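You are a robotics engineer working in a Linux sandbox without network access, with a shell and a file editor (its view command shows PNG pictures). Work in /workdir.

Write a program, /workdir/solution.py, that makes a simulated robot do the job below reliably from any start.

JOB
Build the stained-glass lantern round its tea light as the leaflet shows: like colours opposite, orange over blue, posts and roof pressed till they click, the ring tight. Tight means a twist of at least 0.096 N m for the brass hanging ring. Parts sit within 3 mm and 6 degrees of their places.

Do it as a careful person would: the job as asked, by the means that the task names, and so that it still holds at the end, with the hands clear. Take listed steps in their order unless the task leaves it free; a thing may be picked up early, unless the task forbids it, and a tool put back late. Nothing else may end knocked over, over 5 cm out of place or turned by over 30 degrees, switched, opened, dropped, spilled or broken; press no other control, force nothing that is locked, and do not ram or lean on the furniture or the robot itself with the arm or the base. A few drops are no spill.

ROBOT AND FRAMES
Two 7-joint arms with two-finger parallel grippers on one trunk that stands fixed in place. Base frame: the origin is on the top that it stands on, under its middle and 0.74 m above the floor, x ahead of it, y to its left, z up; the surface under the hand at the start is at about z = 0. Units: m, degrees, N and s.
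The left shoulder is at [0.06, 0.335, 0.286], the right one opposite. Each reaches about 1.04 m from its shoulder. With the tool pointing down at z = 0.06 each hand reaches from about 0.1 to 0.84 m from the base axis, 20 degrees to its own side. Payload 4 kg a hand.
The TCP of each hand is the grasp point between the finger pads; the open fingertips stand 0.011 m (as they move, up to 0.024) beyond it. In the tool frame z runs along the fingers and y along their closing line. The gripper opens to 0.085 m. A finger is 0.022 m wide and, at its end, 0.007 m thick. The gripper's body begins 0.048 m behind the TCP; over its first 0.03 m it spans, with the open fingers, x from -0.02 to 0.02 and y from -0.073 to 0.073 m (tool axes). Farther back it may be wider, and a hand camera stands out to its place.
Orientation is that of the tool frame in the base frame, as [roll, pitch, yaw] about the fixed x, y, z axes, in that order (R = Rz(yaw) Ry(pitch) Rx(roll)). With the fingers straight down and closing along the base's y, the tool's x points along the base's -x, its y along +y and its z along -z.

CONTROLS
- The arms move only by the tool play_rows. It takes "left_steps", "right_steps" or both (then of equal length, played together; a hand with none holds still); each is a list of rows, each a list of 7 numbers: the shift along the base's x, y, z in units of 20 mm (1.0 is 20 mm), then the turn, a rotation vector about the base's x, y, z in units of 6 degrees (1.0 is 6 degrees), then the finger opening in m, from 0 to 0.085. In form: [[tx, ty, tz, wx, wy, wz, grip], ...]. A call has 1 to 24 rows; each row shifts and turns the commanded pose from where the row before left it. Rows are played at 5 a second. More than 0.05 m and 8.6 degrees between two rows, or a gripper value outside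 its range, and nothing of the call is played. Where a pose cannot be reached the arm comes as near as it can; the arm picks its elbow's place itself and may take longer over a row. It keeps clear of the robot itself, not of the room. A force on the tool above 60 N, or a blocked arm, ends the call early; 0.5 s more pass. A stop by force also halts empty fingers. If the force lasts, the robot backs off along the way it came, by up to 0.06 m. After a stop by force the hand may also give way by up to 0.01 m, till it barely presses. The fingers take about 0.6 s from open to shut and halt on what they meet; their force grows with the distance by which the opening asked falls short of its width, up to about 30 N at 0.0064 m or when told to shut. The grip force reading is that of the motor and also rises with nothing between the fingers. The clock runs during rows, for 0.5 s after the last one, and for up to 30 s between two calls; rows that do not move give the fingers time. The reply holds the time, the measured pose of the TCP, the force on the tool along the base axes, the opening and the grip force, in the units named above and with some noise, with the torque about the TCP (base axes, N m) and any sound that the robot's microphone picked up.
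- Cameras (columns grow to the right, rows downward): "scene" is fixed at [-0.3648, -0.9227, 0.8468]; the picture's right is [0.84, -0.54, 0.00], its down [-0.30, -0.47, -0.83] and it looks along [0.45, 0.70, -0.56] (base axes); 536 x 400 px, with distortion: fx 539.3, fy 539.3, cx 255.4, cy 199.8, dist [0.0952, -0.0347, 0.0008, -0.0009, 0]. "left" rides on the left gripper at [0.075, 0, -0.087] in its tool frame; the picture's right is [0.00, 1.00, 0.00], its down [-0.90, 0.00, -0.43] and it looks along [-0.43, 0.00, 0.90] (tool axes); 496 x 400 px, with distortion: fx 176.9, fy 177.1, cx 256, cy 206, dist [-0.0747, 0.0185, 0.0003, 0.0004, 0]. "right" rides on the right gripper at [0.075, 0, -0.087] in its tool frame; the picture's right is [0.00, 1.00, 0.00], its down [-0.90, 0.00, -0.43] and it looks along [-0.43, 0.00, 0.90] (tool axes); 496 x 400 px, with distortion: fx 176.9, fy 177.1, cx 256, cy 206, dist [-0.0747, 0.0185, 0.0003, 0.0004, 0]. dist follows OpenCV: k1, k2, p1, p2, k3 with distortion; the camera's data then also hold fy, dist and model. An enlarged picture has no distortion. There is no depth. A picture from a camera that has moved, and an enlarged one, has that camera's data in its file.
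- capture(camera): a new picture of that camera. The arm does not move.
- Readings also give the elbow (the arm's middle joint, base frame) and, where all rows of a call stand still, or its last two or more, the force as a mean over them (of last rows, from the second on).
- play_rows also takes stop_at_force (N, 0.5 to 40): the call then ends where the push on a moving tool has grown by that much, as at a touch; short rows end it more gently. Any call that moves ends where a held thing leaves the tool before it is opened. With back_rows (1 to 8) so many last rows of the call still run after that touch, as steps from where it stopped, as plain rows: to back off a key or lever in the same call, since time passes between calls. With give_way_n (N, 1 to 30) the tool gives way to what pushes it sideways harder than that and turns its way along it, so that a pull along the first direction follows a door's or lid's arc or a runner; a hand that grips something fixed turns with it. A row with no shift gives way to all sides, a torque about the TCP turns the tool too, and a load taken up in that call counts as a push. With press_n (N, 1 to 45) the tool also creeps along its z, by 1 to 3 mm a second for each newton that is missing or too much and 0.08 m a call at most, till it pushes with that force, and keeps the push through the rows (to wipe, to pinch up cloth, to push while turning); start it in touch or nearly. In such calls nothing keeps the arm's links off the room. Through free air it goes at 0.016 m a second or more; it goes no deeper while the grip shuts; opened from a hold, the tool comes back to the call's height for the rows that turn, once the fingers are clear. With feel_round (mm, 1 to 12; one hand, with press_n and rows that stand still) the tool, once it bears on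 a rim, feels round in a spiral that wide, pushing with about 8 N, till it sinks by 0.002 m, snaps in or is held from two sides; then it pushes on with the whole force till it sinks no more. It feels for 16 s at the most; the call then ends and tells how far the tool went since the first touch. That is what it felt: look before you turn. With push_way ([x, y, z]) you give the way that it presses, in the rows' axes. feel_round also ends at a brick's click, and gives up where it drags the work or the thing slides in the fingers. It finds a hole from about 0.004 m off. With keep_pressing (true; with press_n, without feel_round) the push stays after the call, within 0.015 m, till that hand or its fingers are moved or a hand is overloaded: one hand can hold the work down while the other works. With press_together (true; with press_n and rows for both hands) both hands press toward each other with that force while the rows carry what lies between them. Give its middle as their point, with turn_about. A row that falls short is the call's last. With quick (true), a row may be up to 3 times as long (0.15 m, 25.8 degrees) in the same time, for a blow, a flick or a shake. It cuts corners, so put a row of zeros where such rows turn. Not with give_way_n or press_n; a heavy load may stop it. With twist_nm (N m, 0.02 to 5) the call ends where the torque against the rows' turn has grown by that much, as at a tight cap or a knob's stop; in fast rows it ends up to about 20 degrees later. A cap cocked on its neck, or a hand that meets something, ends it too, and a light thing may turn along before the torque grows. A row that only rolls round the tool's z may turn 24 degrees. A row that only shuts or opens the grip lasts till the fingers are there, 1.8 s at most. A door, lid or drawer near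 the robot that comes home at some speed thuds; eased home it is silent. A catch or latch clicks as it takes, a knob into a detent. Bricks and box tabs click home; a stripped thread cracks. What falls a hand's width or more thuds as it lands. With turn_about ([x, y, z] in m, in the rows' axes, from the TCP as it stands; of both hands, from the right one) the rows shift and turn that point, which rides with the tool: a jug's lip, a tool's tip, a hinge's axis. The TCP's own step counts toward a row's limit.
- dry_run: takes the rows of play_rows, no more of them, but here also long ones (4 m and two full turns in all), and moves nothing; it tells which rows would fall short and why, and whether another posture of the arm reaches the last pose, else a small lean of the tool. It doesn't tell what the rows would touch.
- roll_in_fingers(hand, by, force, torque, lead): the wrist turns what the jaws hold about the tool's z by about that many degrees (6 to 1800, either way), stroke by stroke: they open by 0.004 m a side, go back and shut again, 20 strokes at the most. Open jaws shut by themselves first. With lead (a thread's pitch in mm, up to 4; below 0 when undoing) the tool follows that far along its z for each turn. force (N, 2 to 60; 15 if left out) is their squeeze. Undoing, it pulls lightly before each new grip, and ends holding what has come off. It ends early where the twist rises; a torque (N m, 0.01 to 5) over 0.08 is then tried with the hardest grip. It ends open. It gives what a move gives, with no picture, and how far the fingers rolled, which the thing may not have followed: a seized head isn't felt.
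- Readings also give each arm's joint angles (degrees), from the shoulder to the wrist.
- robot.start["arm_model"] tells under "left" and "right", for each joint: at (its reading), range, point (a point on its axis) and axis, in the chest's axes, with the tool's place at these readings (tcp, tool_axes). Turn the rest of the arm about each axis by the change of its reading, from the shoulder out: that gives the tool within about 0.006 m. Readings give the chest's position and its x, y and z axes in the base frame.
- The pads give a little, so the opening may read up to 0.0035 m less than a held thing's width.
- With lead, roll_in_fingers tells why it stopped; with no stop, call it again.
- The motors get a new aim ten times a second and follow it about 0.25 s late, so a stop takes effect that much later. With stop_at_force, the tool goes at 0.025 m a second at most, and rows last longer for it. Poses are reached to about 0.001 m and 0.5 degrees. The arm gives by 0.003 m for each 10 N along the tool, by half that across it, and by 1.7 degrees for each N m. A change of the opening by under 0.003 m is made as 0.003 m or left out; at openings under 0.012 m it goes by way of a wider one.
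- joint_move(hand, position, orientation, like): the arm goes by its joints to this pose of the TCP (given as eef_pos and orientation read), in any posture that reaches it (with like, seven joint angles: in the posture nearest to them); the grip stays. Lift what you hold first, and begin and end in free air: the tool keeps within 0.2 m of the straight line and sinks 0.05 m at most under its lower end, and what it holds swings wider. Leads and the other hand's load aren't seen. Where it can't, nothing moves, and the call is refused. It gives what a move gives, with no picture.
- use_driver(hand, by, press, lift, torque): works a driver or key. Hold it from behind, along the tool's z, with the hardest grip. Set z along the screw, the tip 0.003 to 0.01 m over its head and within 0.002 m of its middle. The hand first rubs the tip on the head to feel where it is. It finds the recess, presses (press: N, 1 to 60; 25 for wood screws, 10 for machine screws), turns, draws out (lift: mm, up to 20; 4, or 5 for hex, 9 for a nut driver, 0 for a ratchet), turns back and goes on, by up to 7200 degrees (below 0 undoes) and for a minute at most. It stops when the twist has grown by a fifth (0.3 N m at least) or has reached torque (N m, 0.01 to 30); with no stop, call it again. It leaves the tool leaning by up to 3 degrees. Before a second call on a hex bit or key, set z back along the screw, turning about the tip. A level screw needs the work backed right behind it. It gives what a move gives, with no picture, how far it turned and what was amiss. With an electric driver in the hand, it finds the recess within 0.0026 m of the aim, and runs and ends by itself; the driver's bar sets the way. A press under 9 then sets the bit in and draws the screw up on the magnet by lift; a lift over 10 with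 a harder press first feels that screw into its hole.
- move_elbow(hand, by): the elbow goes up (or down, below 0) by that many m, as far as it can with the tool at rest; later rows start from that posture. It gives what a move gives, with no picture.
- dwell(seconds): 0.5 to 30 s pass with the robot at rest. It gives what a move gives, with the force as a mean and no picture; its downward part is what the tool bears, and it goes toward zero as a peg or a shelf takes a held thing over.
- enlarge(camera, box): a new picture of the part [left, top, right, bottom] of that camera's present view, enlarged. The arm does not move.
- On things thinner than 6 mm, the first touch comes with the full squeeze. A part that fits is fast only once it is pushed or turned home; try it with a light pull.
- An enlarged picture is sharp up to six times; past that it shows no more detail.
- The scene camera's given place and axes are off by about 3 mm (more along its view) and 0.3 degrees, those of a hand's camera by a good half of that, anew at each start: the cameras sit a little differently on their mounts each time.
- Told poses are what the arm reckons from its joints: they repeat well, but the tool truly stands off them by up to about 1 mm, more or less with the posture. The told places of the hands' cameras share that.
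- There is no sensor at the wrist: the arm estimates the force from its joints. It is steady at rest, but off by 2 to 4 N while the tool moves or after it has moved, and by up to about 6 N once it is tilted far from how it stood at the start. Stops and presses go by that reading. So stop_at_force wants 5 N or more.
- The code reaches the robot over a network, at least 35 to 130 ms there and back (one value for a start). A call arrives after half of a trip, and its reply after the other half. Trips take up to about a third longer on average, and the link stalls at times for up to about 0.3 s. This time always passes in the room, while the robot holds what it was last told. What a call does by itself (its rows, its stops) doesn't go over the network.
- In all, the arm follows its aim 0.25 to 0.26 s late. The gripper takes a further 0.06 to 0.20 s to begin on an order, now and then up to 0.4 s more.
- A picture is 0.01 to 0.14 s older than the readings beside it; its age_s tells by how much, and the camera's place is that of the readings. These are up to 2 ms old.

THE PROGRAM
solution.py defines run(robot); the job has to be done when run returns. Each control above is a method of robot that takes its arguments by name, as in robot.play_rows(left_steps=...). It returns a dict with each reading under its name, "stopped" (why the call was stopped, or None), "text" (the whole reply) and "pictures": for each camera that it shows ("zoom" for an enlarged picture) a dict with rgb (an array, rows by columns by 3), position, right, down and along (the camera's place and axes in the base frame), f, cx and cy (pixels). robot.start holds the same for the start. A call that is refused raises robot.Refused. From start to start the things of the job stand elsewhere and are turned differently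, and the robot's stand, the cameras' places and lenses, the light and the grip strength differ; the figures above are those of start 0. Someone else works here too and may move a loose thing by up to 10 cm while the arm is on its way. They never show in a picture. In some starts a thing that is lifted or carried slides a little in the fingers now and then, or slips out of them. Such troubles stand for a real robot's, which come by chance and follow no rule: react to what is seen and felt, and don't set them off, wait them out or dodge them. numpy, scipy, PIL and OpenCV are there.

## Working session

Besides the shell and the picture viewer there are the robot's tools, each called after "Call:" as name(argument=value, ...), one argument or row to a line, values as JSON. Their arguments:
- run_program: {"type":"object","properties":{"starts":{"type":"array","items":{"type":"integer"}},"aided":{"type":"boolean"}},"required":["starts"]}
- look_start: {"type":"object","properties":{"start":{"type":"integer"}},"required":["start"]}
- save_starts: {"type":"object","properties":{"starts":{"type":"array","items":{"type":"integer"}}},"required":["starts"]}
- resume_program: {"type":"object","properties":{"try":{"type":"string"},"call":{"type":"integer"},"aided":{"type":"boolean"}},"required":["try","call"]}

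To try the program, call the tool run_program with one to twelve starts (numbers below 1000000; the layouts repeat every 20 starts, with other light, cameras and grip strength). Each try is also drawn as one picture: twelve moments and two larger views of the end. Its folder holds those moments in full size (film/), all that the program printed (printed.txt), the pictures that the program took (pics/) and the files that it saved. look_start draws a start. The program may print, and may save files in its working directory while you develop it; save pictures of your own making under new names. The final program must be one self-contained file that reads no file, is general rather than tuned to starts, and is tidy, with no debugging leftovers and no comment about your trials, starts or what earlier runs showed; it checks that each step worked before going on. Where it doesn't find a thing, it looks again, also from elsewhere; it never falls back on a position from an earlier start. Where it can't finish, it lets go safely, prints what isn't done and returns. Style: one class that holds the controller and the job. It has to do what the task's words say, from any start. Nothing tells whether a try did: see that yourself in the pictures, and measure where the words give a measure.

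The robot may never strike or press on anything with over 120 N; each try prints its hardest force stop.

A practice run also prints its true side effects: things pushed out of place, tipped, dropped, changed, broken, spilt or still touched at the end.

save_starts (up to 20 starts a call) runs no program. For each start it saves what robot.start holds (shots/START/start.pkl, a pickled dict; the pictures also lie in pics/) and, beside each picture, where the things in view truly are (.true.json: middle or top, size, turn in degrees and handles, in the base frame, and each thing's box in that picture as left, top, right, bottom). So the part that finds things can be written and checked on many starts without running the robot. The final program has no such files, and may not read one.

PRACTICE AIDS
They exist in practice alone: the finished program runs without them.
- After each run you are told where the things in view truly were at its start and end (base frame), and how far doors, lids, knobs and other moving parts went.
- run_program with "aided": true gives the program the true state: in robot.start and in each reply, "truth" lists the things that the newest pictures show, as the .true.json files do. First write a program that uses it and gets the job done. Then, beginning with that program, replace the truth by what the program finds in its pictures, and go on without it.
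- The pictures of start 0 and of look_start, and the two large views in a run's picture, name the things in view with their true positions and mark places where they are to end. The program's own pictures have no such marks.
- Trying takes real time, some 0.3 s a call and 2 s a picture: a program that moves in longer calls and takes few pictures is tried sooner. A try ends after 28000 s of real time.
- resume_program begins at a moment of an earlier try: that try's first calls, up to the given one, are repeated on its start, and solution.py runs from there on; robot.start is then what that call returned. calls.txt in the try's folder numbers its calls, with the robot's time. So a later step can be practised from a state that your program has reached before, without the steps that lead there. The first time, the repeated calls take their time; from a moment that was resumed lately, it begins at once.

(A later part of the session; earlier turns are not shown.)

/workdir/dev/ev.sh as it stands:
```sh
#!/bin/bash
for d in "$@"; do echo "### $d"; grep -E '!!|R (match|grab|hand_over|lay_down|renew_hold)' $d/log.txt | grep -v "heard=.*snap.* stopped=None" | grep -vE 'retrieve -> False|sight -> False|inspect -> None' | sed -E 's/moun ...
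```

View /workdir/runs/031_start218/film.png

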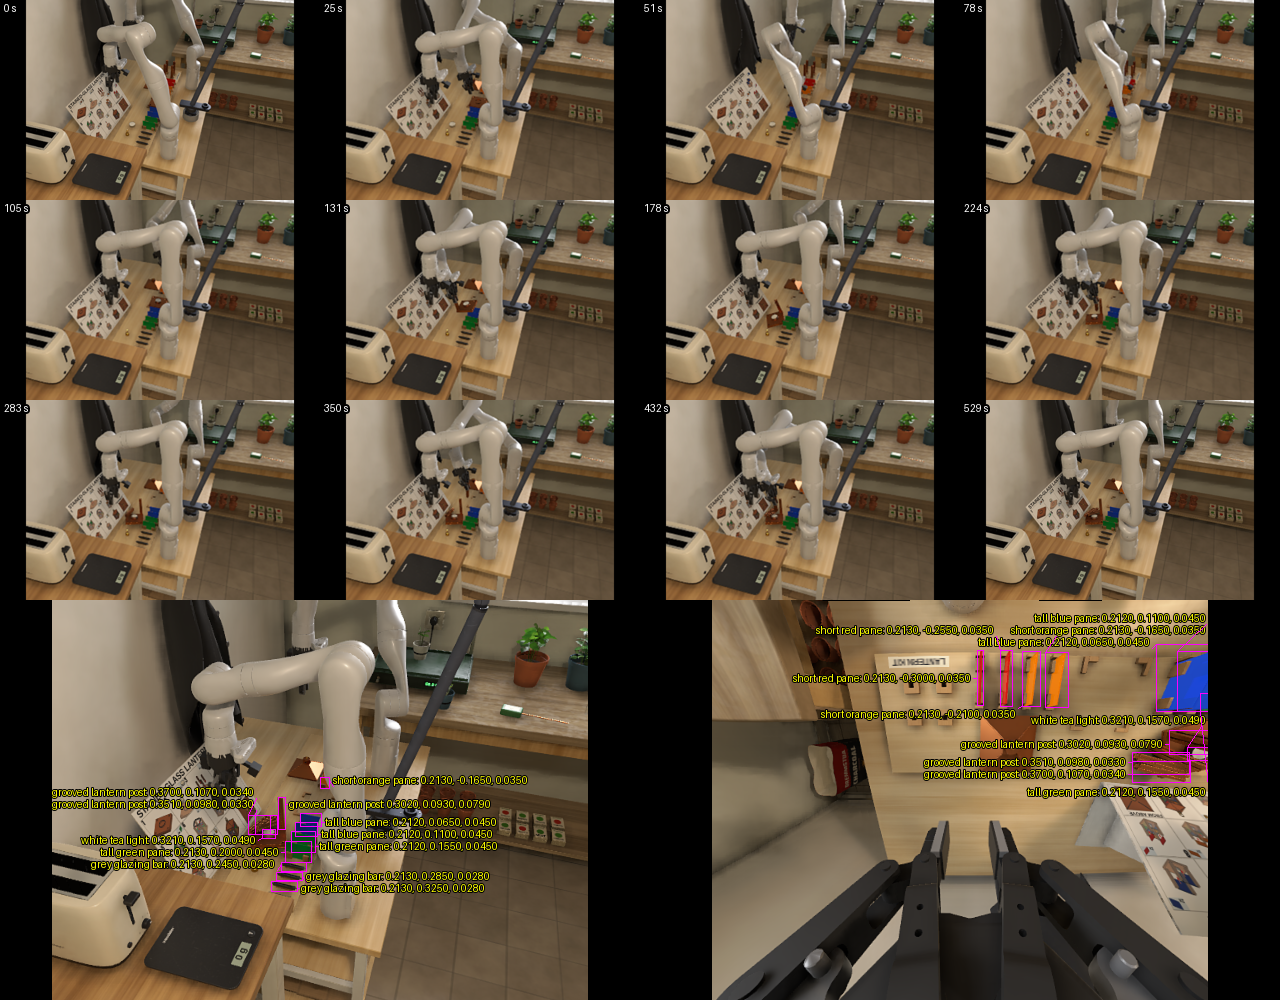

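```bash
cd /workdir; sed -n '/== step 1 /,$p' runs/031_start218/log.txt | head -75 | sed -E 's/ J \[.*//; s/ +/ /g' | cut -c1-200; dev/ev.sh runs/031_start218 | head -20
```

```text
== step 1 post (42, 42, False) call 59 t 84.7
 #60 t91.3 fetch/find/use/park l n20 tcp [360.2 320.4 310.3] F[-0.9, 0.6, -1.0] Tz -0.1 op 55.5
 #61 t93.5 fetch/find/inspect/travel r n8 tcp [ 274.4 -362.6 180.7] F[0.0, -2.0, 0.2] Tz 0.07 op 32.0
 M p017_01_inspect q=0.60 at [ 272.82 -365.27 16.8 ] yaw -0.4 change [ 1.09 -2.32 0. 0. 0. -0.11]
 #63 t98.7 fetch/find/inspect r n4 tcp [ 274.9 -365.7 166.7] F[-0.1, -3.0, -0.8] Tz -0.13 op 32.0
 M p018_01_inspect q=0.61 at [ 273. -365.38 16.8 ] yaw -0.1 change [ 0.18 -0.11 0. 0. 0. 0.25]
 #65 t99.8 fetch/pick/close_on r n1 tcp [ 275.9 -365.3 166.9] F[-0.6, -2.2, -0.6] Tz -0.08 op 32.0
 #66 t102.7 fetch/pick/close_on r n11 tcp [ 275.7 -365.5 112.5] F[-0.9, -1.7, 0.1] Tz -0.01 op 32.0
 #67 t103.5 fetch/pick/close_on r n1 tcp [ 275.3 -365.2 109.6] F[-1.4, -1.7, 1.3] Tz 0.0 op 32.0
 #68 t104.7 fetch/pick/close_on/set_grip r n1 tcp [ 275.4 -365.2 109.7] F[-1.4, -1.7, 1.5] Tz 0.02 op 15.9
 M p019_01_check_hold q=0.63 at [ 273. -365.29 16.8 ] yaw -0.2 change [-0. -0.1 0. 0. 0. 0. ]
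 #70 t106.6 fetch/pick/take_up r n6 tcp [ 275.2 -365.3 137.1] foot [ 272.8 -365.23 44.2 ] rot [ 0.1 -0. -0.23] F[-0.2, -1.5, -2.9] Tz -0.07 op 15.9
 R fetch -> None #70 t 106.6
 #71 t111.1 place/sight/travel r n19 tcp [315.9 -8.4 166. ] foot [313.5 -8.64 73.1 ] rot [-0.1 0. -0.17] F[-0.4, -1.6, -0.5] Tz 0.04 op 15.9
 M p020_01_sight q=0.62 at [230.13 -49.97 28.8 ] yaw -0.3 change [0.53 0.27 0. 0. 0. 0. ]
 #73 t112.3 place/insert r n2 tcp [274.4 -8. 166.6] foot [272.16 -8.25 73.7 ] rot [-0.1 -0.1 -0.07] F[-0.3, -3.1, -1.4] Tz -0.12 op 15.9
 M p021_01_check_slide q=0.63 at [272.16 -8.2 73.7 ] yaw -0.1 change [0. 0.05 0. 0. 0. 0. ]
 M p021_01_check_slide q=0.63 at [272.16 -8.21 73.7 ] yaw -0.1 change [0. 0.03 5.01 0. 0. 0. ]
 M p021_01_check_slide q=0.25 at [272.16 -8.06 63.79] yaw -0.1 change [-0. 0.18 5.09 0. 0. 0. ]
 M p021_01_check_slide q=0.27 at [272.16 -8.13 48.51] yaw -0.1 change [-0. 0.12 -0.18 0. 0. 0. ]
 M p021_01_check_slide q=0.25 at [272.17 -8.12 33.39] yaw -0.1 change [ 0. 0.14 -5.31 0. 0. 0. ]
 #75 t114.0 place/insert/line_up r n4 tcp [274.3 -7.7 129.2] foot [271.9 -7.9 36.3] rot [-0.1 0. -0.17] F[-0.9, -1.6, -0.5] Tz 0.07 op 15.9
 #76 t114.8 place/insert/line_up r n1 tcp [275.5 -8. 125.7] foot [272.94 -8.2 32.8 ] rot [-0.09 0.1 -0.17] F[-1.0, -1.3, -1.6] Tz 0.09 op 15.9
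 #77 t115.6 place/insert/line_up r n1 tcp [274.5 -8.2 124.8] foot [272.1 -8.4 31.9] rot [-0.1 0. -0.17] F[-0.6, -1.0, -0.7] Tz 0.04 op 15.9
 #78 t116.4 place/insert/line_up r n1 tcp [274.7 -8.3 123. ] foot [272.3 -8.5 30.1] rot [-0.1 0. -0.17] F[-1.6, 0.0, -2.0] Tz 0.12 op 15.9
 #79 t117.2 place/insert/line_up r n1 tcp [274.6 -8. 123.9] foot [272.2 -8.2 31. ] rot [-0.1 0. -0.17] F[-1.3, -0.7, -1.8] Tz 0.05 op 15.9
 #80 t118.0 place/insert/line_up r n1 tcp [274.6 -8. 123.8] foot [272.2 -8.2 30.9] rot [-0.1 0. -0.17] F[-1.3, -0.7, -1.8] Tz 0.07 op 15.9
 #81 t119.6 place/insert/sink r n5 tcp [274.8 -7.6 118.7] foot [272.4 -7.8 25.8] rot [-0.1 0. -0.17] F[-1.8, -1.6, -1.3] Tz -0.02 op 15.9
 S sink left 0.0
 #82 t120.6 place/insert/sink r n2 tcp [275.2 -7.8 114.8] foot [272.8 -8. 21.9] rot [-0.1 0. -0.07] F[-0.8, -2.5, 3.0] Tz -0.04 op 15.9
 S sink left 2.1
 #83 t121.5 place/secure/press r n1 tcp [275.3 -7.7 114.7] foot [272.9 -8.06 21.8 ] rot [-0.19 0. -0.04] F[-1.0, -2.9, 5.8] Tz -0.06 op 15.9
 #84 t122.3 place/secure/press r n1 tcp [275.3 -7.5 114.7] foot [272.74 -7.85 21.81] rot [-0.19 0.1 -0.14] F[-1.3, -3.4, 8.2] Tz -0.05 op 15.9
 #85 t123.1 place/secure/press r n1 tcp [275.3 -7. 114.5] foot [272.74 -7.51 21.61] rot [-0.29 0.1 -0.11] F[-1.5, -4.2, 12.9] Tz -0.04 op 15.9
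 #86 t123.9 place/secure/press r n1 tcp [274.8 -7.8 113.6] foot [272.4 -8. 20.7] rot [-0.1 0. -0.07] F[-0.5, -5.3, 15.1] Tz -0.05 op 15.9
 !! #86 t123.9 step 1 mount_part/place/secure/press heard=snap clicks=1 stopped=None
 #87 t124.7 place/secure/press/ease_off r n1 tcp [274.8 -8. 113.6] foot [272.4 -8.18 20.7 ] rot [-0.1 0. -0.57] F[-0.3, -1.4, -0.8] Tz -0.06 op 15.9
 !! #87 t124.7 step 1 mount_part/place/secure/press/ease_off heard=pop clicks=0 stopped=None
 !! #87 step 1 secure -> False
 #88 t127.5 place/sink r n11 tcp [275. -7.8 166.3] foot [272.27 -8.28 73.41] rot [-0.28 0.2 -0.61] F[0.2, -2.3, -5.8] Tz -0.05 op 15.9
 !! #88 t127.5 step 1 mount_part/place/sink heard=snap clicks=1 stopped=None
 S sink left -0.4
 R clear_spot [326. 110. 14.8]
 #89 t130.9 place/renew_hold/travel r n14 tcp [330.2 110.8 155.2] foot [327.48 110.29 62.31] rot [-0.28 0.2 -0.01] F[2.3, -1.3, 0.0] Tz -0.02 op 15.9
 #90 t133.7 place/renew_hold/sink r n24 tcp [333.6 111. 140.9] foot [331.36 110.79 48. ] rot [-0.1 -0.1 0.03] F[0.5, -1.3, -5.3] Tz 0.02 op 15.9
 S sink left 45.2
 M p022_01_check_hold q=0.19 at [327.34 110.6 14.79] yaw 0.0 change [-4.03 -0.18 0. 0. 0. 0. ]
 #92 t135.7 place/renew_hold/take_up r n6 tcp [333.6 111.2 167.3] foot [331.36 110.99 41.2 ] rot [-0.1 -0.1 0.03] F[-0.8, -1.6, -5.4] Tz -0.18 op 15.9
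 R renew_hold -> None #92 t 135.7
 #93 t139.1 place/sight/travel r n14 tcp [316.6 -7.6 215. ] foot [314.14 -8.01 88.9 ] rot [-0.19 0. -0.14] F[-0.3, -0.9, -5.8] Tz 0.03 op 15.9
 M p023_01_sight q=0.06 at [233.95 -48.51 28.8 ] yaw -0.3 change [3.81 1.48 0. 0. 0. 0. ]
 !! #94 step 1 sight -> False
 #95 t140.7 place/sink r n4 tcp [316.6 -7.9 199.3] foot [313.92 -8.31 73.21] rot [-0.19 0.1 -0.14] F[-0.8, -1.8, -5.9] Tz 0.04 op 15.9
 S sink left -0.6
 R clear_spot [326. 110. 14.8]
 #96 t143.9 place/renew_hold/travel r n13 tcp [328.4 109.3 185.8] foot [325.72 109.3 59.71] rot [ 0. 0.1 -0.1] F[-2.0, -2.3, -4.7] Tz -0.04 op 15.9
 #97 t147.3 place/renew_hold/sink r n24 tcp [329. 110.5 165.1] foot [325.88 110.71 39.02] rot [ 0.1 0.3 -0.03] F[-0.5, -0.9, -6.3] Tz -0.06 op 15.9
 S sink left 36.2
 M p024_01_check_hold q=0.21 at [326.44 110.84 14.8 ] yaw -0.0 change [0.55 0.09 0. 0. 0. 0. ]
 #99 t149.3 place/renew_hold/take_up r n6 tcp [329.1 110. 192.8] foot [325.98 110.5 42.5 ] rot [ 0.19 0.3 -0.06] F[-0.4, -0.2, -5.8] Tz -0.11 op 15.9
 R renew_hold -> None #99 t 149.3
 #100 t152.3 place/sight/travel r n12 tcp [316.5 -7.9 254. ] foot [314.43 -7.39 103.68] rot [ 0.19 -0.1 -0.16] F[-0.3, -2.7, -5.3] Tz 0.03 op 15.9
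 M p025_01_sight q=0.04 at [236.22 -49.72 28.8 ] yaw -0.3 change [6.09 0.28 0. 0. 0. 0. ]
 !! #101 step 1 sight -> False
 #102 t154.3 place/sink r n6 tcp [316.2 -8.1 224.4] foot [314.13 -7.85 74.08] rot [ 0.1 -0.1 -0.13] F[-0.2, -0.6, -3.8] Tz 0.04 op 15.9
 S sink left 0.3
 R clear_spot [326. 110. 14.8]
 #103 t157.5 place/renew_hold/travel r n13 tcp [328.4 109.7 210.1] foot [326.6 109.71 59.78] rot [-0. -0.2 -0.3] F[-0.3, -0.5, -4.7] Tz -0.02 op 15.9
 #104 t163.2 place/renew_hold/sink r n24 tcp [328.4 109.7 166.3] foot [325.28 108.71 16. ] rot [-0.38 0.3 -0.18] F[-0.7, -1.4, -4.4] Tz -0.09 op 15.9
 S sink left 13.2
 M p026_01_check_hold q=0.17 at [327.51 108.76 14.79] yaw -0.2 change [2.23 0.06 0. 0. 0. 0. ]
 #106 t165.1 place/renew_hold/take_up r n6 tcp [328.5 110. 193.2] foot [326.44 110. 41.68] rot [-0. -0.1 -0.1] F[-0.7, -1.0, -5.4] Tz -0.19 op 15.9
 R renew_hold -> None #106 t 165.1
 R clear_spot [326. 110. 14.8]
 #107 t168.4 place/lay_down/travel r n13 tcp [325.8 109.8 257.6] F[-0.5, -1.7, -7.6] Tz 0.05 op 15.9
### runs/031_start218
 !! #87 t124.7 step 1 place/secure/press/ease_off heard=pop clicks=0 stopped=None
 !! #87 step 1 secure -> False
 R renew_hold -> None #92 t 135.7
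 R renew_hold -> None #99 t 149.3
 R renew_hold -> None #106 t 165.1
 !! #110 t172.9 step 1 place/lay_down/set_grip heard=pop clicks=0 stopped=None
 R lay_down -> [326. 110. 26.8] #111 t 174.2
 R renew_hold -> None #128 t 207.2
 !! #132 step 1 insert -> False
 R renew_hold -> None #137 t 223.5
 !! #162 step 1 secure -> False
 R renew_hold -> None #168 t 262.0
 R lay_down -> [332. 110. 26.8] #173 t 272.3
 !! #208 step 1 secure -> False
 R renew_hold -> None #213 t 328.3
 !! #217 step 1 insert -> False
 R renew_hold -> None #223 t 345.5
 !! #227 step 1 insert -> False
 R renew_hold -> None #232 t 361.6
```

```bash
cd /workdir; for d in runs/02[4-9]* runs/031*; do grep -H "heard=.*pop" $d/log.txt | sed -E 's/runs\///; s/\/log.txt: +!!//; s/ stopped=None//; s/mount_part\///' | cut -c1-150; done | grep -v 031_start218; echo; cat runs/0*/log.txt | grep -oE 'heard=.* clicks' | sort | uniq -c | sort -rn | head -20
```

```text
024_start15 #271 t374.2 step 7 place/insert/sink heard=pop clicks=3
024_start16 #418 t546.9 step 11 place/insert/line_up heard=pop clicks=3
024_start16 #470 t601.7 step 12 place/insert/line_up heard=pop clicks=3
024_start18 #527 t796.7 step 4 place/sight/travel heard=pop clicks=2
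024_start19 #540 t676.3 step 17 place/secure/prod/press heard=pop, snap clicks=4
024_start22 #140 t190.6 step 3 place/sight/travel heard=pop clicks=1
024_start22 #386 t487.7 step 3 fetch/pick/take_up heard=pop clicks=1
024_start22 #476 t570.4 step 3 reseat_posts/prod/press heard=pop clicks=1
024_start27 #156 t197.9 step 3 place/secure/press/ease_off heard=pop clicks=2
024_start27 #314 t395.6 step 8 place/insert/sink heard=pop clicks=3
024_start27 #357 t451.0 step 8 reseat_posts/prod/press/ease_off heard=pop clicks=2
024_start27 #518 t656.8 step 14 place/insert/sink heard=pop clicks=3
024_start27 #519 t659.3 step 14 place/insert/sink heard=pop clicks=2
025_start2 #524 t816.0 step 4 place/secure/press/ease_off heard=pop clicks=3
027_start1 #684 t1065.2 step 12 place/insert/sink heard=pop clicks=3
027_start2 #451 t689.0 step 9 place/insert heard=pop clicks=3
027_start2 #457 t693.3 step 9 place/insert/line_up heard=pop clicks=3
027_start2 #528 t773.8 step 10 place/insert heard=pop clicks=3
027_start2 #534 t778.9 step 10 place/insert/sink heard=pop clicks=3
027_start2 #1038 t1617.2 step 16 place/insert/sink heard=pop clicks=3
027_start3 #325 t452.6 step 6 place/insert/sink heard=pop, pop clicks=2
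027_start3 #515 t713.8 step 10 place/insert heard=pop clicks=3
027_start3 #519 t716.4 step 10 place/insert/line_up heard=pop clicks=2
027_start5 #532 t771.6 step 10 place/insert/sink heard=pop clicks=3
027_start5 #753 t1148.1 step 11 place/insert/line_up heard=pop clicks=3
027_start7 #337 t462.4 step 9 place/insert heard=pop clicks=3
028_start200 #237 t313.0 step 6 place/insert/sink heard=pop clicks=3
028_start200 #430 t585.2 step 13 place/insert/sink heard=pop clicks=3
028_start200 #453 t617.7 step 14 place/insert/sink heard=pop clicks=3
028_start201 #326 t434.1 step 9 place/insert/sink heard=pop clicks=3
028_start201 #505 t685.1 step 15 place/insert heard=pop clicks=3
028_start201 #507 t687.3 step 15 place/insert heard=pop clicks=3
028_start201 #509 t689.5 step 15 place/insert heard=pop, pop clicks=2
028_start201 #603 t809.4 step 17 place/secure/prod/press heard=pop clicks=3
028_start201 #647 t866.1 step 17 place/reseat_posts/prod/press heard=pop clicks=2
028_start203 #176 t230.6 step 4 place/secure/press/ease_off heard=pop clicks=3
028_start205 #489 t658.6 step 14 place/insert/line_up heard=pop clicks=3
028_start205 #494 t662.5 step 14 place/insert/line_up heard=pop clicks=3
028_start205 #497 t666.8 step 14 place/insert/sink heard=pop, pop clicks=2 stopped=stopped in row 7 (right hand): the force on the tool changed by as 
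028_start205 #499 t668.6 step 14 place/insert/sink heard=pop clicks=2 stopped=stopped in row 3 (right hand): the force on the tool changed by as much 
028_start205 #501 t670.5 step 14 place/insert/sink heard=pop clicks=2 stopped=stopped in row 3 (right hand): the force on the tool changed by as much 
028_start205 #503 t672.4 step 14 place/insert/sink heard=pop clicks=2 stopped=stopped in row 3 (right hand): the force on the tool changed by as much 
028_start207 #459 t661.1 step 14 place/insert/sink heard=pop clicks=3
028_start207 #472 t678.5 step 14 reseat_posts/prod/press/ease_off heard=pop clicks=2
028_start211 #327 t422.1 step 9 place/insert heard=pop clicks=3
029_start1 #148 t197.0 step 3 place/secure/press/ease_off heard=pop clicks=2
029_start3 #104 t137.0 step 1 place/secure/press/ease_off heard=pop clicks=0
029_start3 #561 t965.3 step 5 place/insert/sink heard=pop clicks=3
029_start3 #562 t970.7 step 5 place/insert/sink heard=pop clicks=2
029_start3 #977 t1628.7 step 12 place/insert/sink heard=pop clicks=3
029_start5 #470 t704.2 step 11 place/insert/line_up heard=pop clicks=3
029_start7 #450 t631.2 step 10 place/insert heard=pop clicks=3
029_start7 #606 t866.0 step 11 place/insert/sink heard=pop clicks=3 stopped=stopped in row 3 (right hand): the force on the tool changed by as much as
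029_start7 #626 t887.9 step 11 place/insert/line_up heard=pop clicks=3
029_start8 #318 t474.5 step 8 fetch/retrieve/grab_somehow/grab/set_grip heard=pop clicks=3
031_start216 #422 t548.8 step 12 place/insert/sink heard=pop clicks=3
031_start216 #467 t588.5 step 12 place/insert/sink heard=pop clicks=3
031_start217 #471 t667.5 step 15 place/insert heard=pop clicks=3
031_start217 #473 t669.5 step 15 place/insert heard=pop clicks=2
031_start219 #347 t473.9 step 9 place/insert/sink heard=pop clicks=3
031_start238 #201 t271.8 step 5 place/insert/sink heard=pop clicks=3
031_start238 #454 t629.3 step 15 place/insert/sink heard=pop clicks=3
031_start238 #488 t668.9 step 16 place/insert/sink heard=pop clicks=3

    472 heard=snap clicks
    124 heard=thud clicks
     85 heard=pop clicks
     39 heard=None clicks
      5 heard=pop, pop clicks
      2 heard=thud, thud clicks
      2 heard=snap, snap clicks
      1 heard=snap, pop clicks
      1 heard=pop, snap clicks
```

```bash
cd /workdir; W=150 dev/ev.sh $(ls -d runs/031* | grep -v 218)
```

```text
### runs/031_start212
 !! #479 step 16 insert -> False
 R renew_hold -> None #487 t 653.4
### runs/031_start213
 !! #423 step 14 insert -> False
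 R renew_hold -> None #431 t 615.0
### runs/031_start214
 !! #98 step 2 slide 2.1
 !! #156 step 4 slide 9.9
 !! #455 step 16 insert -> False
 R renew_hold -> None #463 t 661.2
### runs/031_start215
 !! #48 step 0 insert -> False
 !! #174 step 4 slide 2.5
 !! #287 step 8 insert -> False
 R renew_hold -> None #295 t 405.2
 !! #323 step 9 slide 1.1
### runs/031_start216
 !! #422 t548.8 step 12 place/insert/sink heard=pop clicks=3 stopped=None
 !! #438 step 12 insert -> False
 !! #467 t588.5 step 12 place/insert/sink heard=pop clicks=3 stopped=None
### runs/031_start217
 !! #245 step 7 insert -> False
 R renew_hold -> None #253 t 359.4
 !! #384 step 12 slide 1.5
 !! #471 t667.5 step 15 place/insert heard=pop clicks=3 stopped=None
 !! #473 t669.5 step 15 place/insert heard=pop clicks=2 stopped=None
 !! #474 t670.8 step 15 place/insert/sink heard=snap, snap clicks=4 stopped=stopped in row 2 (right hand): the force on the tool changed by as much as
 !! #478 step 15 insert -> False
 R renew_hold -> None #486 t 690.8
 !! #490 step 15 insert -> False
 !! #492 t699.8 step 15 place/renew_hold/travel clicks=4 stopped=stopped in row 12 (right hand): the held thing left the tool
 R renew_hold -> None #492 t 699.8
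 R match122 q 1.78 at [326.81 98.88 35.06] tilt 180 yaw 180 | truth None [0, 0, 0] yaw None tilt None
 !! #609 step 18 swivel 14.1
### runs/031_start219
 !! #110 step 2 slide 2.3
 !! #237 step 6 insert -> False
 R renew_hold -> None #245 t 332.0
 !! #301 step 8 insert -> False
 R renew_hold -> None #309 t 422.2
 !! #347 t473.9 step 9 place/insert/sink heard=pop clicks=3 stopped=None
 !! #375 step 10 slide 1.4
 !! #429 step 12 slide 0.7
### runs/031_start222
 !! #438 step 14 insert -> False
 R renew_hold -> None #446 t 632.4
 !! #450 step 14 insert -> False
 R renew_hold -> None #458 t 653.5
### runs/031_start229
### runs/031_start236
### runs/031_start238
 !! #201 t271.8 step 5 place/insert/sink heard=pop clicks=3 stopped=None
 !! #454 t629.3 step 15 place/insert/sink heard=pop clicks=3 stopped=None
 !! #488 t668.9 step 16 place/insert/sink heard=pop clicks=3 stopped=None
```

```bash
cd /workdir; f() { sed -n "/ #$2 t/,/ #$3 t/p" runs/$1/log.txt | grep -v '^  M' | sed -E 's/ J \[.*//; s/ +/ /g; s/mount_part\///; s/ rot \[[^]]*\]//' | cut -c1-150; echo; }; f 028_start201 598 622; f 028_start201 640 662;  f 024_start19 536 546; f 028_start207 466 486
```

```text
 #598 t804.1 place/secure/prod/travel r n2 tcp [229.4 -50.2 221.8] F[-0.9, 0.1, 0.0] Tz 0.11 op 0.0
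 #599 t806.1 place/secure/prod r n6 tcp [229.8 -50.2 214.1] F[-0.5, 0.2, 1.3] Tz 0.06 op 0.0
 #600 t807.0 place/secure/prod/press r n1 tcp [229.8 -50.1 214. ] F[-0.6, -0.3, 3.4] Tz 0.06 op 0.0
 #601 t807.8 place/secure/prod/press r n1 tcp [229.8 -50. 213.9] F[-1.1, -1.4, 9.0] Tz 0.06 op 0.0
 #602 t808.6 place/secure/prod/press r n1 tcp [229.9 -49.8 213.8] F[-1.4, -1.9, 11.5] Tz 0.07 op 0.0
 #603 t809.4 place/secure/prod/press r n1 tcp [229.7 -49.7 214. ] F[-1.6, -2.6, 14.3] Tz 0.07 op 0.0
 !! #603 t809.4 step 17 place/secure/prod/press heard=pop clicks=3 stopped=None
 #604 t810.2 place/secure/prod/press/ease_off r n1 tcp [229.6 -50. 214.3] F[-0.5, 0.6, 1.0] Tz 0.05 op 0.0
 #605 t811.0 place/secure/prod r n1 tcp [229.5 -50.2 223.5] F[-0.7, 1.1, -0.6] Tz 0.11 op 0.0
 R prod 190.0
 !! #605 step 17 secure -> False
 #606 t812.2 place/let_go/set_grip r n1 tcp [229.5 -50.1 223.4] F[-0.7, 1.0, -0.5] Tz 0.1 op 44.5
 #607 t813.8 place/let_go r n5 tcp [230.1 -50.2 260.3] F[-0.1, 0.4, -0.5] Tz 0.17 op 44.5
 #608 t814.8 fetch/find/inspect/travel r n2 tcp [229.6 -50. 238.2] F[-0.2, -0.1, 0.8] Tz 0.17 op 44.5
 #610 t816.5 fetch/find/inspect r n3 tcp [229.5 -49.5 229.1] F[0.0, -0.1, 0.6] Tz 0.16 op 44.5
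 #612 t817.5 fetch/pick/close_on r n1 tcp [229.5 -49.5 229.2] F[0.0, -0.1, 0.7] Tz 0.16 op 44.5
 #613 t819.7 fetch/pick/close_on r n8 tcp [230. -49.4 192.7] F[-0.5, -0.1, -1.4] Tz 0.03 op 44.5
 #614 t820.5 fetch/pick/close_on r n1 tcp [229.9 -49.3 190.1] F[-0.8, 0.2, -1.8] Tz 0.08 op 44.5
 #615 t821.5 fetch/pick/close_on/set_grip r n1 tcp [229.6 -50. 190.2] F[-1.4, 0.7, -1.7] Tz 0.04 op 26.0
 #617 t823.5 fetch/pick/take_up r n6 tcp [229.7 -49.7 217.3] foot [229.51 -49.5 155.1 ] F[-0.5, -0.2, -3.0] Tz 0.0 op 26.0
 R fetch -> None #617 t 823.5
 #618 t825.1 place/sight/travel r n5 tcp [305.5 -50.8 221.9] foot [305.42 -50.82 159.7 ] F[-0.9, 0.3, -1.8] Tz 0.04 op 26.0
 #620 t826.3 place/insert r n2 tcp [229.6 -50.5 220.8] foot [229.63 -50.52 158.6 ] F[-0.3, -0.2, -3.1] Tz -0.04 op 26.0
 #622 t827.6 place/insert/line_up r n2 tcp [230.1 -49.7 202.2] foot [229.91 -49.71 140. ] F[-1.2, 0.2, -2.3] Tz 0.02 op 26.0

 #640 t857.7 place/reseat_posts/prod/press r n1 tcp [188.5 -6.9 156.8] F[-2.3, -5.6, 21.8] Tz 0.17 op 0.0
 #641 t858.5 place/reseat_posts/prod/press r n1 tcp [188.5 -6.8 156.7] F[-1.2, -4.7, 24.0] Tz 0.15 op 0.0
 #642 t859.3 place/reseat_posts/prod/press r n1 tcp [188.4 -6.7 156.7] F[-1.3, -5.4, 26.4] Tz 0.14 op 0.0
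 #643 t860.1 place/reseat_posts/prod/press/ease_off r n1 tcp [188.2 -7.8 156.9] F[-1.0, -0.2, 0.6] Tz 0.15 op 0.0
 #644 t861.0 place/reseat_posts/prod r n1 tcp [188.1 -7. 166.6] F[-1.9, 0.1, 0.2] Tz 0.04 op 0.0
 R prod 132.70000000000002
 #645 t863.1 place/reseat_posts/prod/travel r n8 tcp [272.3 -7.6 163.9] F[-0.7, 1.1, -0.3] Tz 0.07 op 0.0
 #646 t865.3 place/reseat_posts/prod r n6 tcp [271.1 -6.5 156.9] F[-1.2, 0.9, 0.4] Tz -0.07 op 0.0
 #647 t866.1 place/reseat_posts/prod/press r n1 tcp [272.1 -6.7 156.7] F[-1.5, 1.1, 2.2] Tz -0.06 op 0.0
 !! #647 t866.1 step 17 place/reseat_posts/prod/press heard=pop clicks=2 stopped=None
 #648 t866.9 place/reseat_posts/prod/press/ease_off r n1 tcp [272.2 -6.9 156.7] F[-1.0, 0.4, 0.3] Tz -0.07 op 0.0
 !! #648 t866.9 step 17 place/reseat_posts/prod/press/ease_off heard=snap clicks=3 stopped=None
 #649 t867.7 place/reseat_posts/prod r n1 tcp [271.9 -6.9 165.9] F[-0.3, 0.4, -0.8] Tz -0.01 op 0.0
 R prod 132.70000000000002
 #650 t869.9 place/reseat_posts/prod/travel r n8 tcp [271.9 -91.3 164.3] F[-1.0, 0.9, 0.3] Tz 0.13 op 0.0
 #651 t872.0 place/reseat_posts/prod r n6 tcp [271.8 -90.1 156.9] F[-0.3, 0.5, 0.6] Tz 0.08 op 0.0
 #652 t872.8 place/reseat_posts/prod/press r n1 tcp [271.7 -90.3 156.9] F[0.3, 1.6, 2.8] Tz 0.06 op 0.0
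 #653 t873.6 place/reseat_posts/prod/press r n1 tcp [271.7 -90.3 156.9] F[0.3, 1.2, 5.4] Tz 0.06 op 0.0
 #654 t874.4 place/reseat_posts/prod/press r n1 tcp [271.8 -90.1 156.8] F[-0.4, 0.3, 10.9] Tz 0.09 op 0.0
 #655 t875.2 place/reseat_posts/prod/press r n1 tcp [271.9 -90.2 156.8] F[-2.0, 0.4, 13.8] Tz 0.08 op 0.0
 #656 t876.0 place/reseat_posts/prod/press r n1 tcp [271.8 -90.1 156.8] F[-1.0, -1.0, 16.9] Tz 0.08 op 0.0
 #657 t876.8 place/reseat_posts/prod/press r n1 tcp [271.9 -90. 156.8] F[-1.1, -2.1, 22.3] Tz 0.09 op 0.0
 #658 t877.6 place/reseat_posts/prod/press r n1 tcp [271.9 -89.9 156.8] F[-1.6, -2.7, 25.1] Tz 0.07 op 0.0
 #659 t878.4 place/reseat_posts/prod/press r n1 tcp [271.9 -89.9 156.8] F[-1.8, -3.4, 28.1] Tz 0.08 op 0.0
 #660 t879.2 place/reseat_posts/prod/press/ease_off r n1 tcp [271.4 -91.2 157.1] F[-0.5, 0.9, 1.4] Tz 0.06 op 0.0
 #661 t880.0 place/reseat_posts/prod r n1 tcp [271.2 -91.4 166.2] F[-0.3, 1.6, -1.3] Tz 0.06 op 0.0
 R prod 132.79999999999998
 #662 t882.2 place/reseat_posts/prod/travel r n8 tcp [187.5 -91.4 164.3] F[-0.8, 0.3, -0.5] Tz 0.14 op 0.0

 #536 t673.4 place/secure/prod/press r n1 tcp [230.5 -49.6 213.9] F[0.2, -1.4, 15.6] Tz 0.06 op 0.0
 #537 t674.1 place/secure/prod/press r n1 tcp [230.5 -49.4 213.8] F[0.0, -2.0, 18.3] Tz 0.06 op 0.0
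 #538 t674.9 place/secure/prod/press r n1 tcp [230.6 -49. 213.5] F[-0.1, -2.4, 20.8] Tz 0.05 op 0.0
 #539 t675.6 place/secure/prod/press r n1 tcp [230.5 -48.5 212.9] F[0.1, -1.2, 22.0] Tz 0.03 op 0.0
 #540 t676.3 place/secure/prod/press r n1 tcp [230.3 -48.9 212.3] F[-2.8, -2.7, 26.5] Tz 0.0 op 0.0
 !! #540 t676.3 step 17 place/secure/prod/press heard=pop, snap clicks=4 stopped=None
 #541 t677.1 place/secure/prod/press r n1 tcp [230.3 -48.9 212.3] F[-2.9, -3.5, 29.3] Tz 0.01 op 0.0
 #542 t677.8 place/secure/prod/press r n1 tcp [230.3 -48.9 212.3] F[-3.0, -4.1, 32.0] Tz 0.01 op 0.0
 #543 t678.6 place/secure/prod/press r n1 tcp [230.3 -48.8 212.3] F[-3.2, -5.4, 37.5] Tz 0.03 op 0.0
 #544 t679.3 place/secure/prod/press r n1 tcp [230.3 -48.8 212.3] F[-3.2, -6.1, 40.4] Tz 0.02 op 0.0
 #545 t680.0 place/secure/prod/press/ease_off r n1 tcp [230.4 -49.4 212.8] F[-2.4, 2.6, 5.9] Tz 0.02 op 0.0
 !! #545 t680.0 step 17 place/secure/prod/press/ease_off heard=snap clicks=5 stopped=None
 #546 t680.8 place/secure/prod r n1 tcp [230.2 -50.2 224.3] F[-2.3, 1.8, -1.2] Tz -0.03 op 0.0

 #466 t673.5 reseat_posts/prod/press r n1 tcp [188.9 -7. 156.5] F[-1.1, -2.2, 12.6] Tz -0.06 op 0.0
 #467 t674.3 reseat_posts/prod/press r n1 tcp [188.9 -6.9 156.5] F[-1.3, -2.8, 15.4] Tz -0.08 op 0.0
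 #468 t675.2 reseat_posts/prod/press r n1 tcp [188.9 -6.8 156.5] F[-1.4, -3.4, 18.1] Tz -0.09 op 0.0
 #469 t676.0 reseat_posts/prod/press r n1 tcp [188.9 -6.7 156.5] F[-1.4, -4.2, 20.7] Tz -0.09 op 0.0
 #470 t676.9 reseat_posts/prod/press r n1 tcp [188.7 -6.6 156.5] F[-1.5, -5.3, 25.7] Tz -0.11 op 0.0
 #471 t677.7 reseat_posts/prod/press r n1 tcp [188.7 -6.4 156.5] F[-2.0, -4.5, 28.2] Tz -0.04 op 0.0
 #472 t678.5 reseat_posts/prod/press/ease_off r n1 tcp [189.1 -7.4 156.6] F[-1.0, -0.3, 1.4] Tz 0.02 op 0.0
 !! #472 t678.5 step 14 reseat_posts/prod/press/ease_off heard=pop clicks=2 stopped=None
 #473 t679.4 reseat_posts/prod r n1 tcp [188.6 -7.1 167.7] F[-2.0, 0.6, -0.7] Tz -0.05 op 0.0
 !! #473 t679.4 step 14 reseat_posts/prod heard=snap clicks=3 stopped=None
 R prod 132.5
 #474 t681.6 reseat_posts/prod/travel r n8 tcp [188.8 -91.3 165.2] F[-0.9, 0.2, 1.3] Tz -0.03 op 0.0
 #475 t683.5 reseat_posts/prod r n6 tcp [189. -91.2 156.8] F[-1.7, -0.4, 3.2] Tz 0.15 op 0.0
 !! #475 t683.5 step 14 reseat_posts/prod heard=snap clicks=4 stopped=stopped in row 6 (right hand): the force on the tool changed by as much as was a
 #476 t684.4 reseat_posts/prod/press r n1 tcp [189.5 -91. 156.8] F[-2.8, -1.3, 5.6] Tz 0.18 op 0.0
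 #477 t685.2 reseat_posts/prod/press r n1 tcp [189.4 -90.9 156.8] F[-2.1, -2.3, 11.9] Tz 0.17 op 0.0
 #478 t686.1 reseat_posts/prod/press r n1 tcp [189.4 -90.8 156.8] F[-2.2, -3.0, 15.1] Tz 0.16 op 0.0
 #479 t687.0 reseat_posts/prod/press r n1 tcp [189.4 -90.8 156.8] F[-2.2, -3.6, 18.3] Tz 0.15 op 0.0
 #480 t687.8 reseat_posts/prod/press r n1 tcp [189.4 -90.8 156.8] F[-2.3, -4.3, 21.4] Tz 0.15 op 0.0
 #481 t688.7 reseat_posts/prod/press r n1 tcp [189.3 -90.7 156.8] F[-2.8, -5.5, 27.7] Tz 0.12 op 0.0
 #482 t689.5 reseat_posts/prod/press/ease_off r n1 tcp [189.5 -90.7 156.8] F[-1.0, 0.1, 2.7] Tz 0.19 op 0.0
 #483 t690.4 reseat_posts/prod r n1 tcp [189.2 -91.5 166.8] F[-1.3, 1.0, -0.3] Tz 0.02 op 0.0
 R prod 132.79999999999998
== step 15 red pane (0, -42, False) call 483 t 690.4
 #484 t693.0 fetch/find/inspect/travel r n10 tcp [ 216. -254.3 181.5] F[-3.2, 0.4, 0.6] Tz 0.1 op 16.0
 #486 t697.8 fetch/find/inspect r n19 tcp [ 214.9 -253.8 93.3] F[-3.6, 0.7, 1.6] Tz 0.07 op 16.0
```

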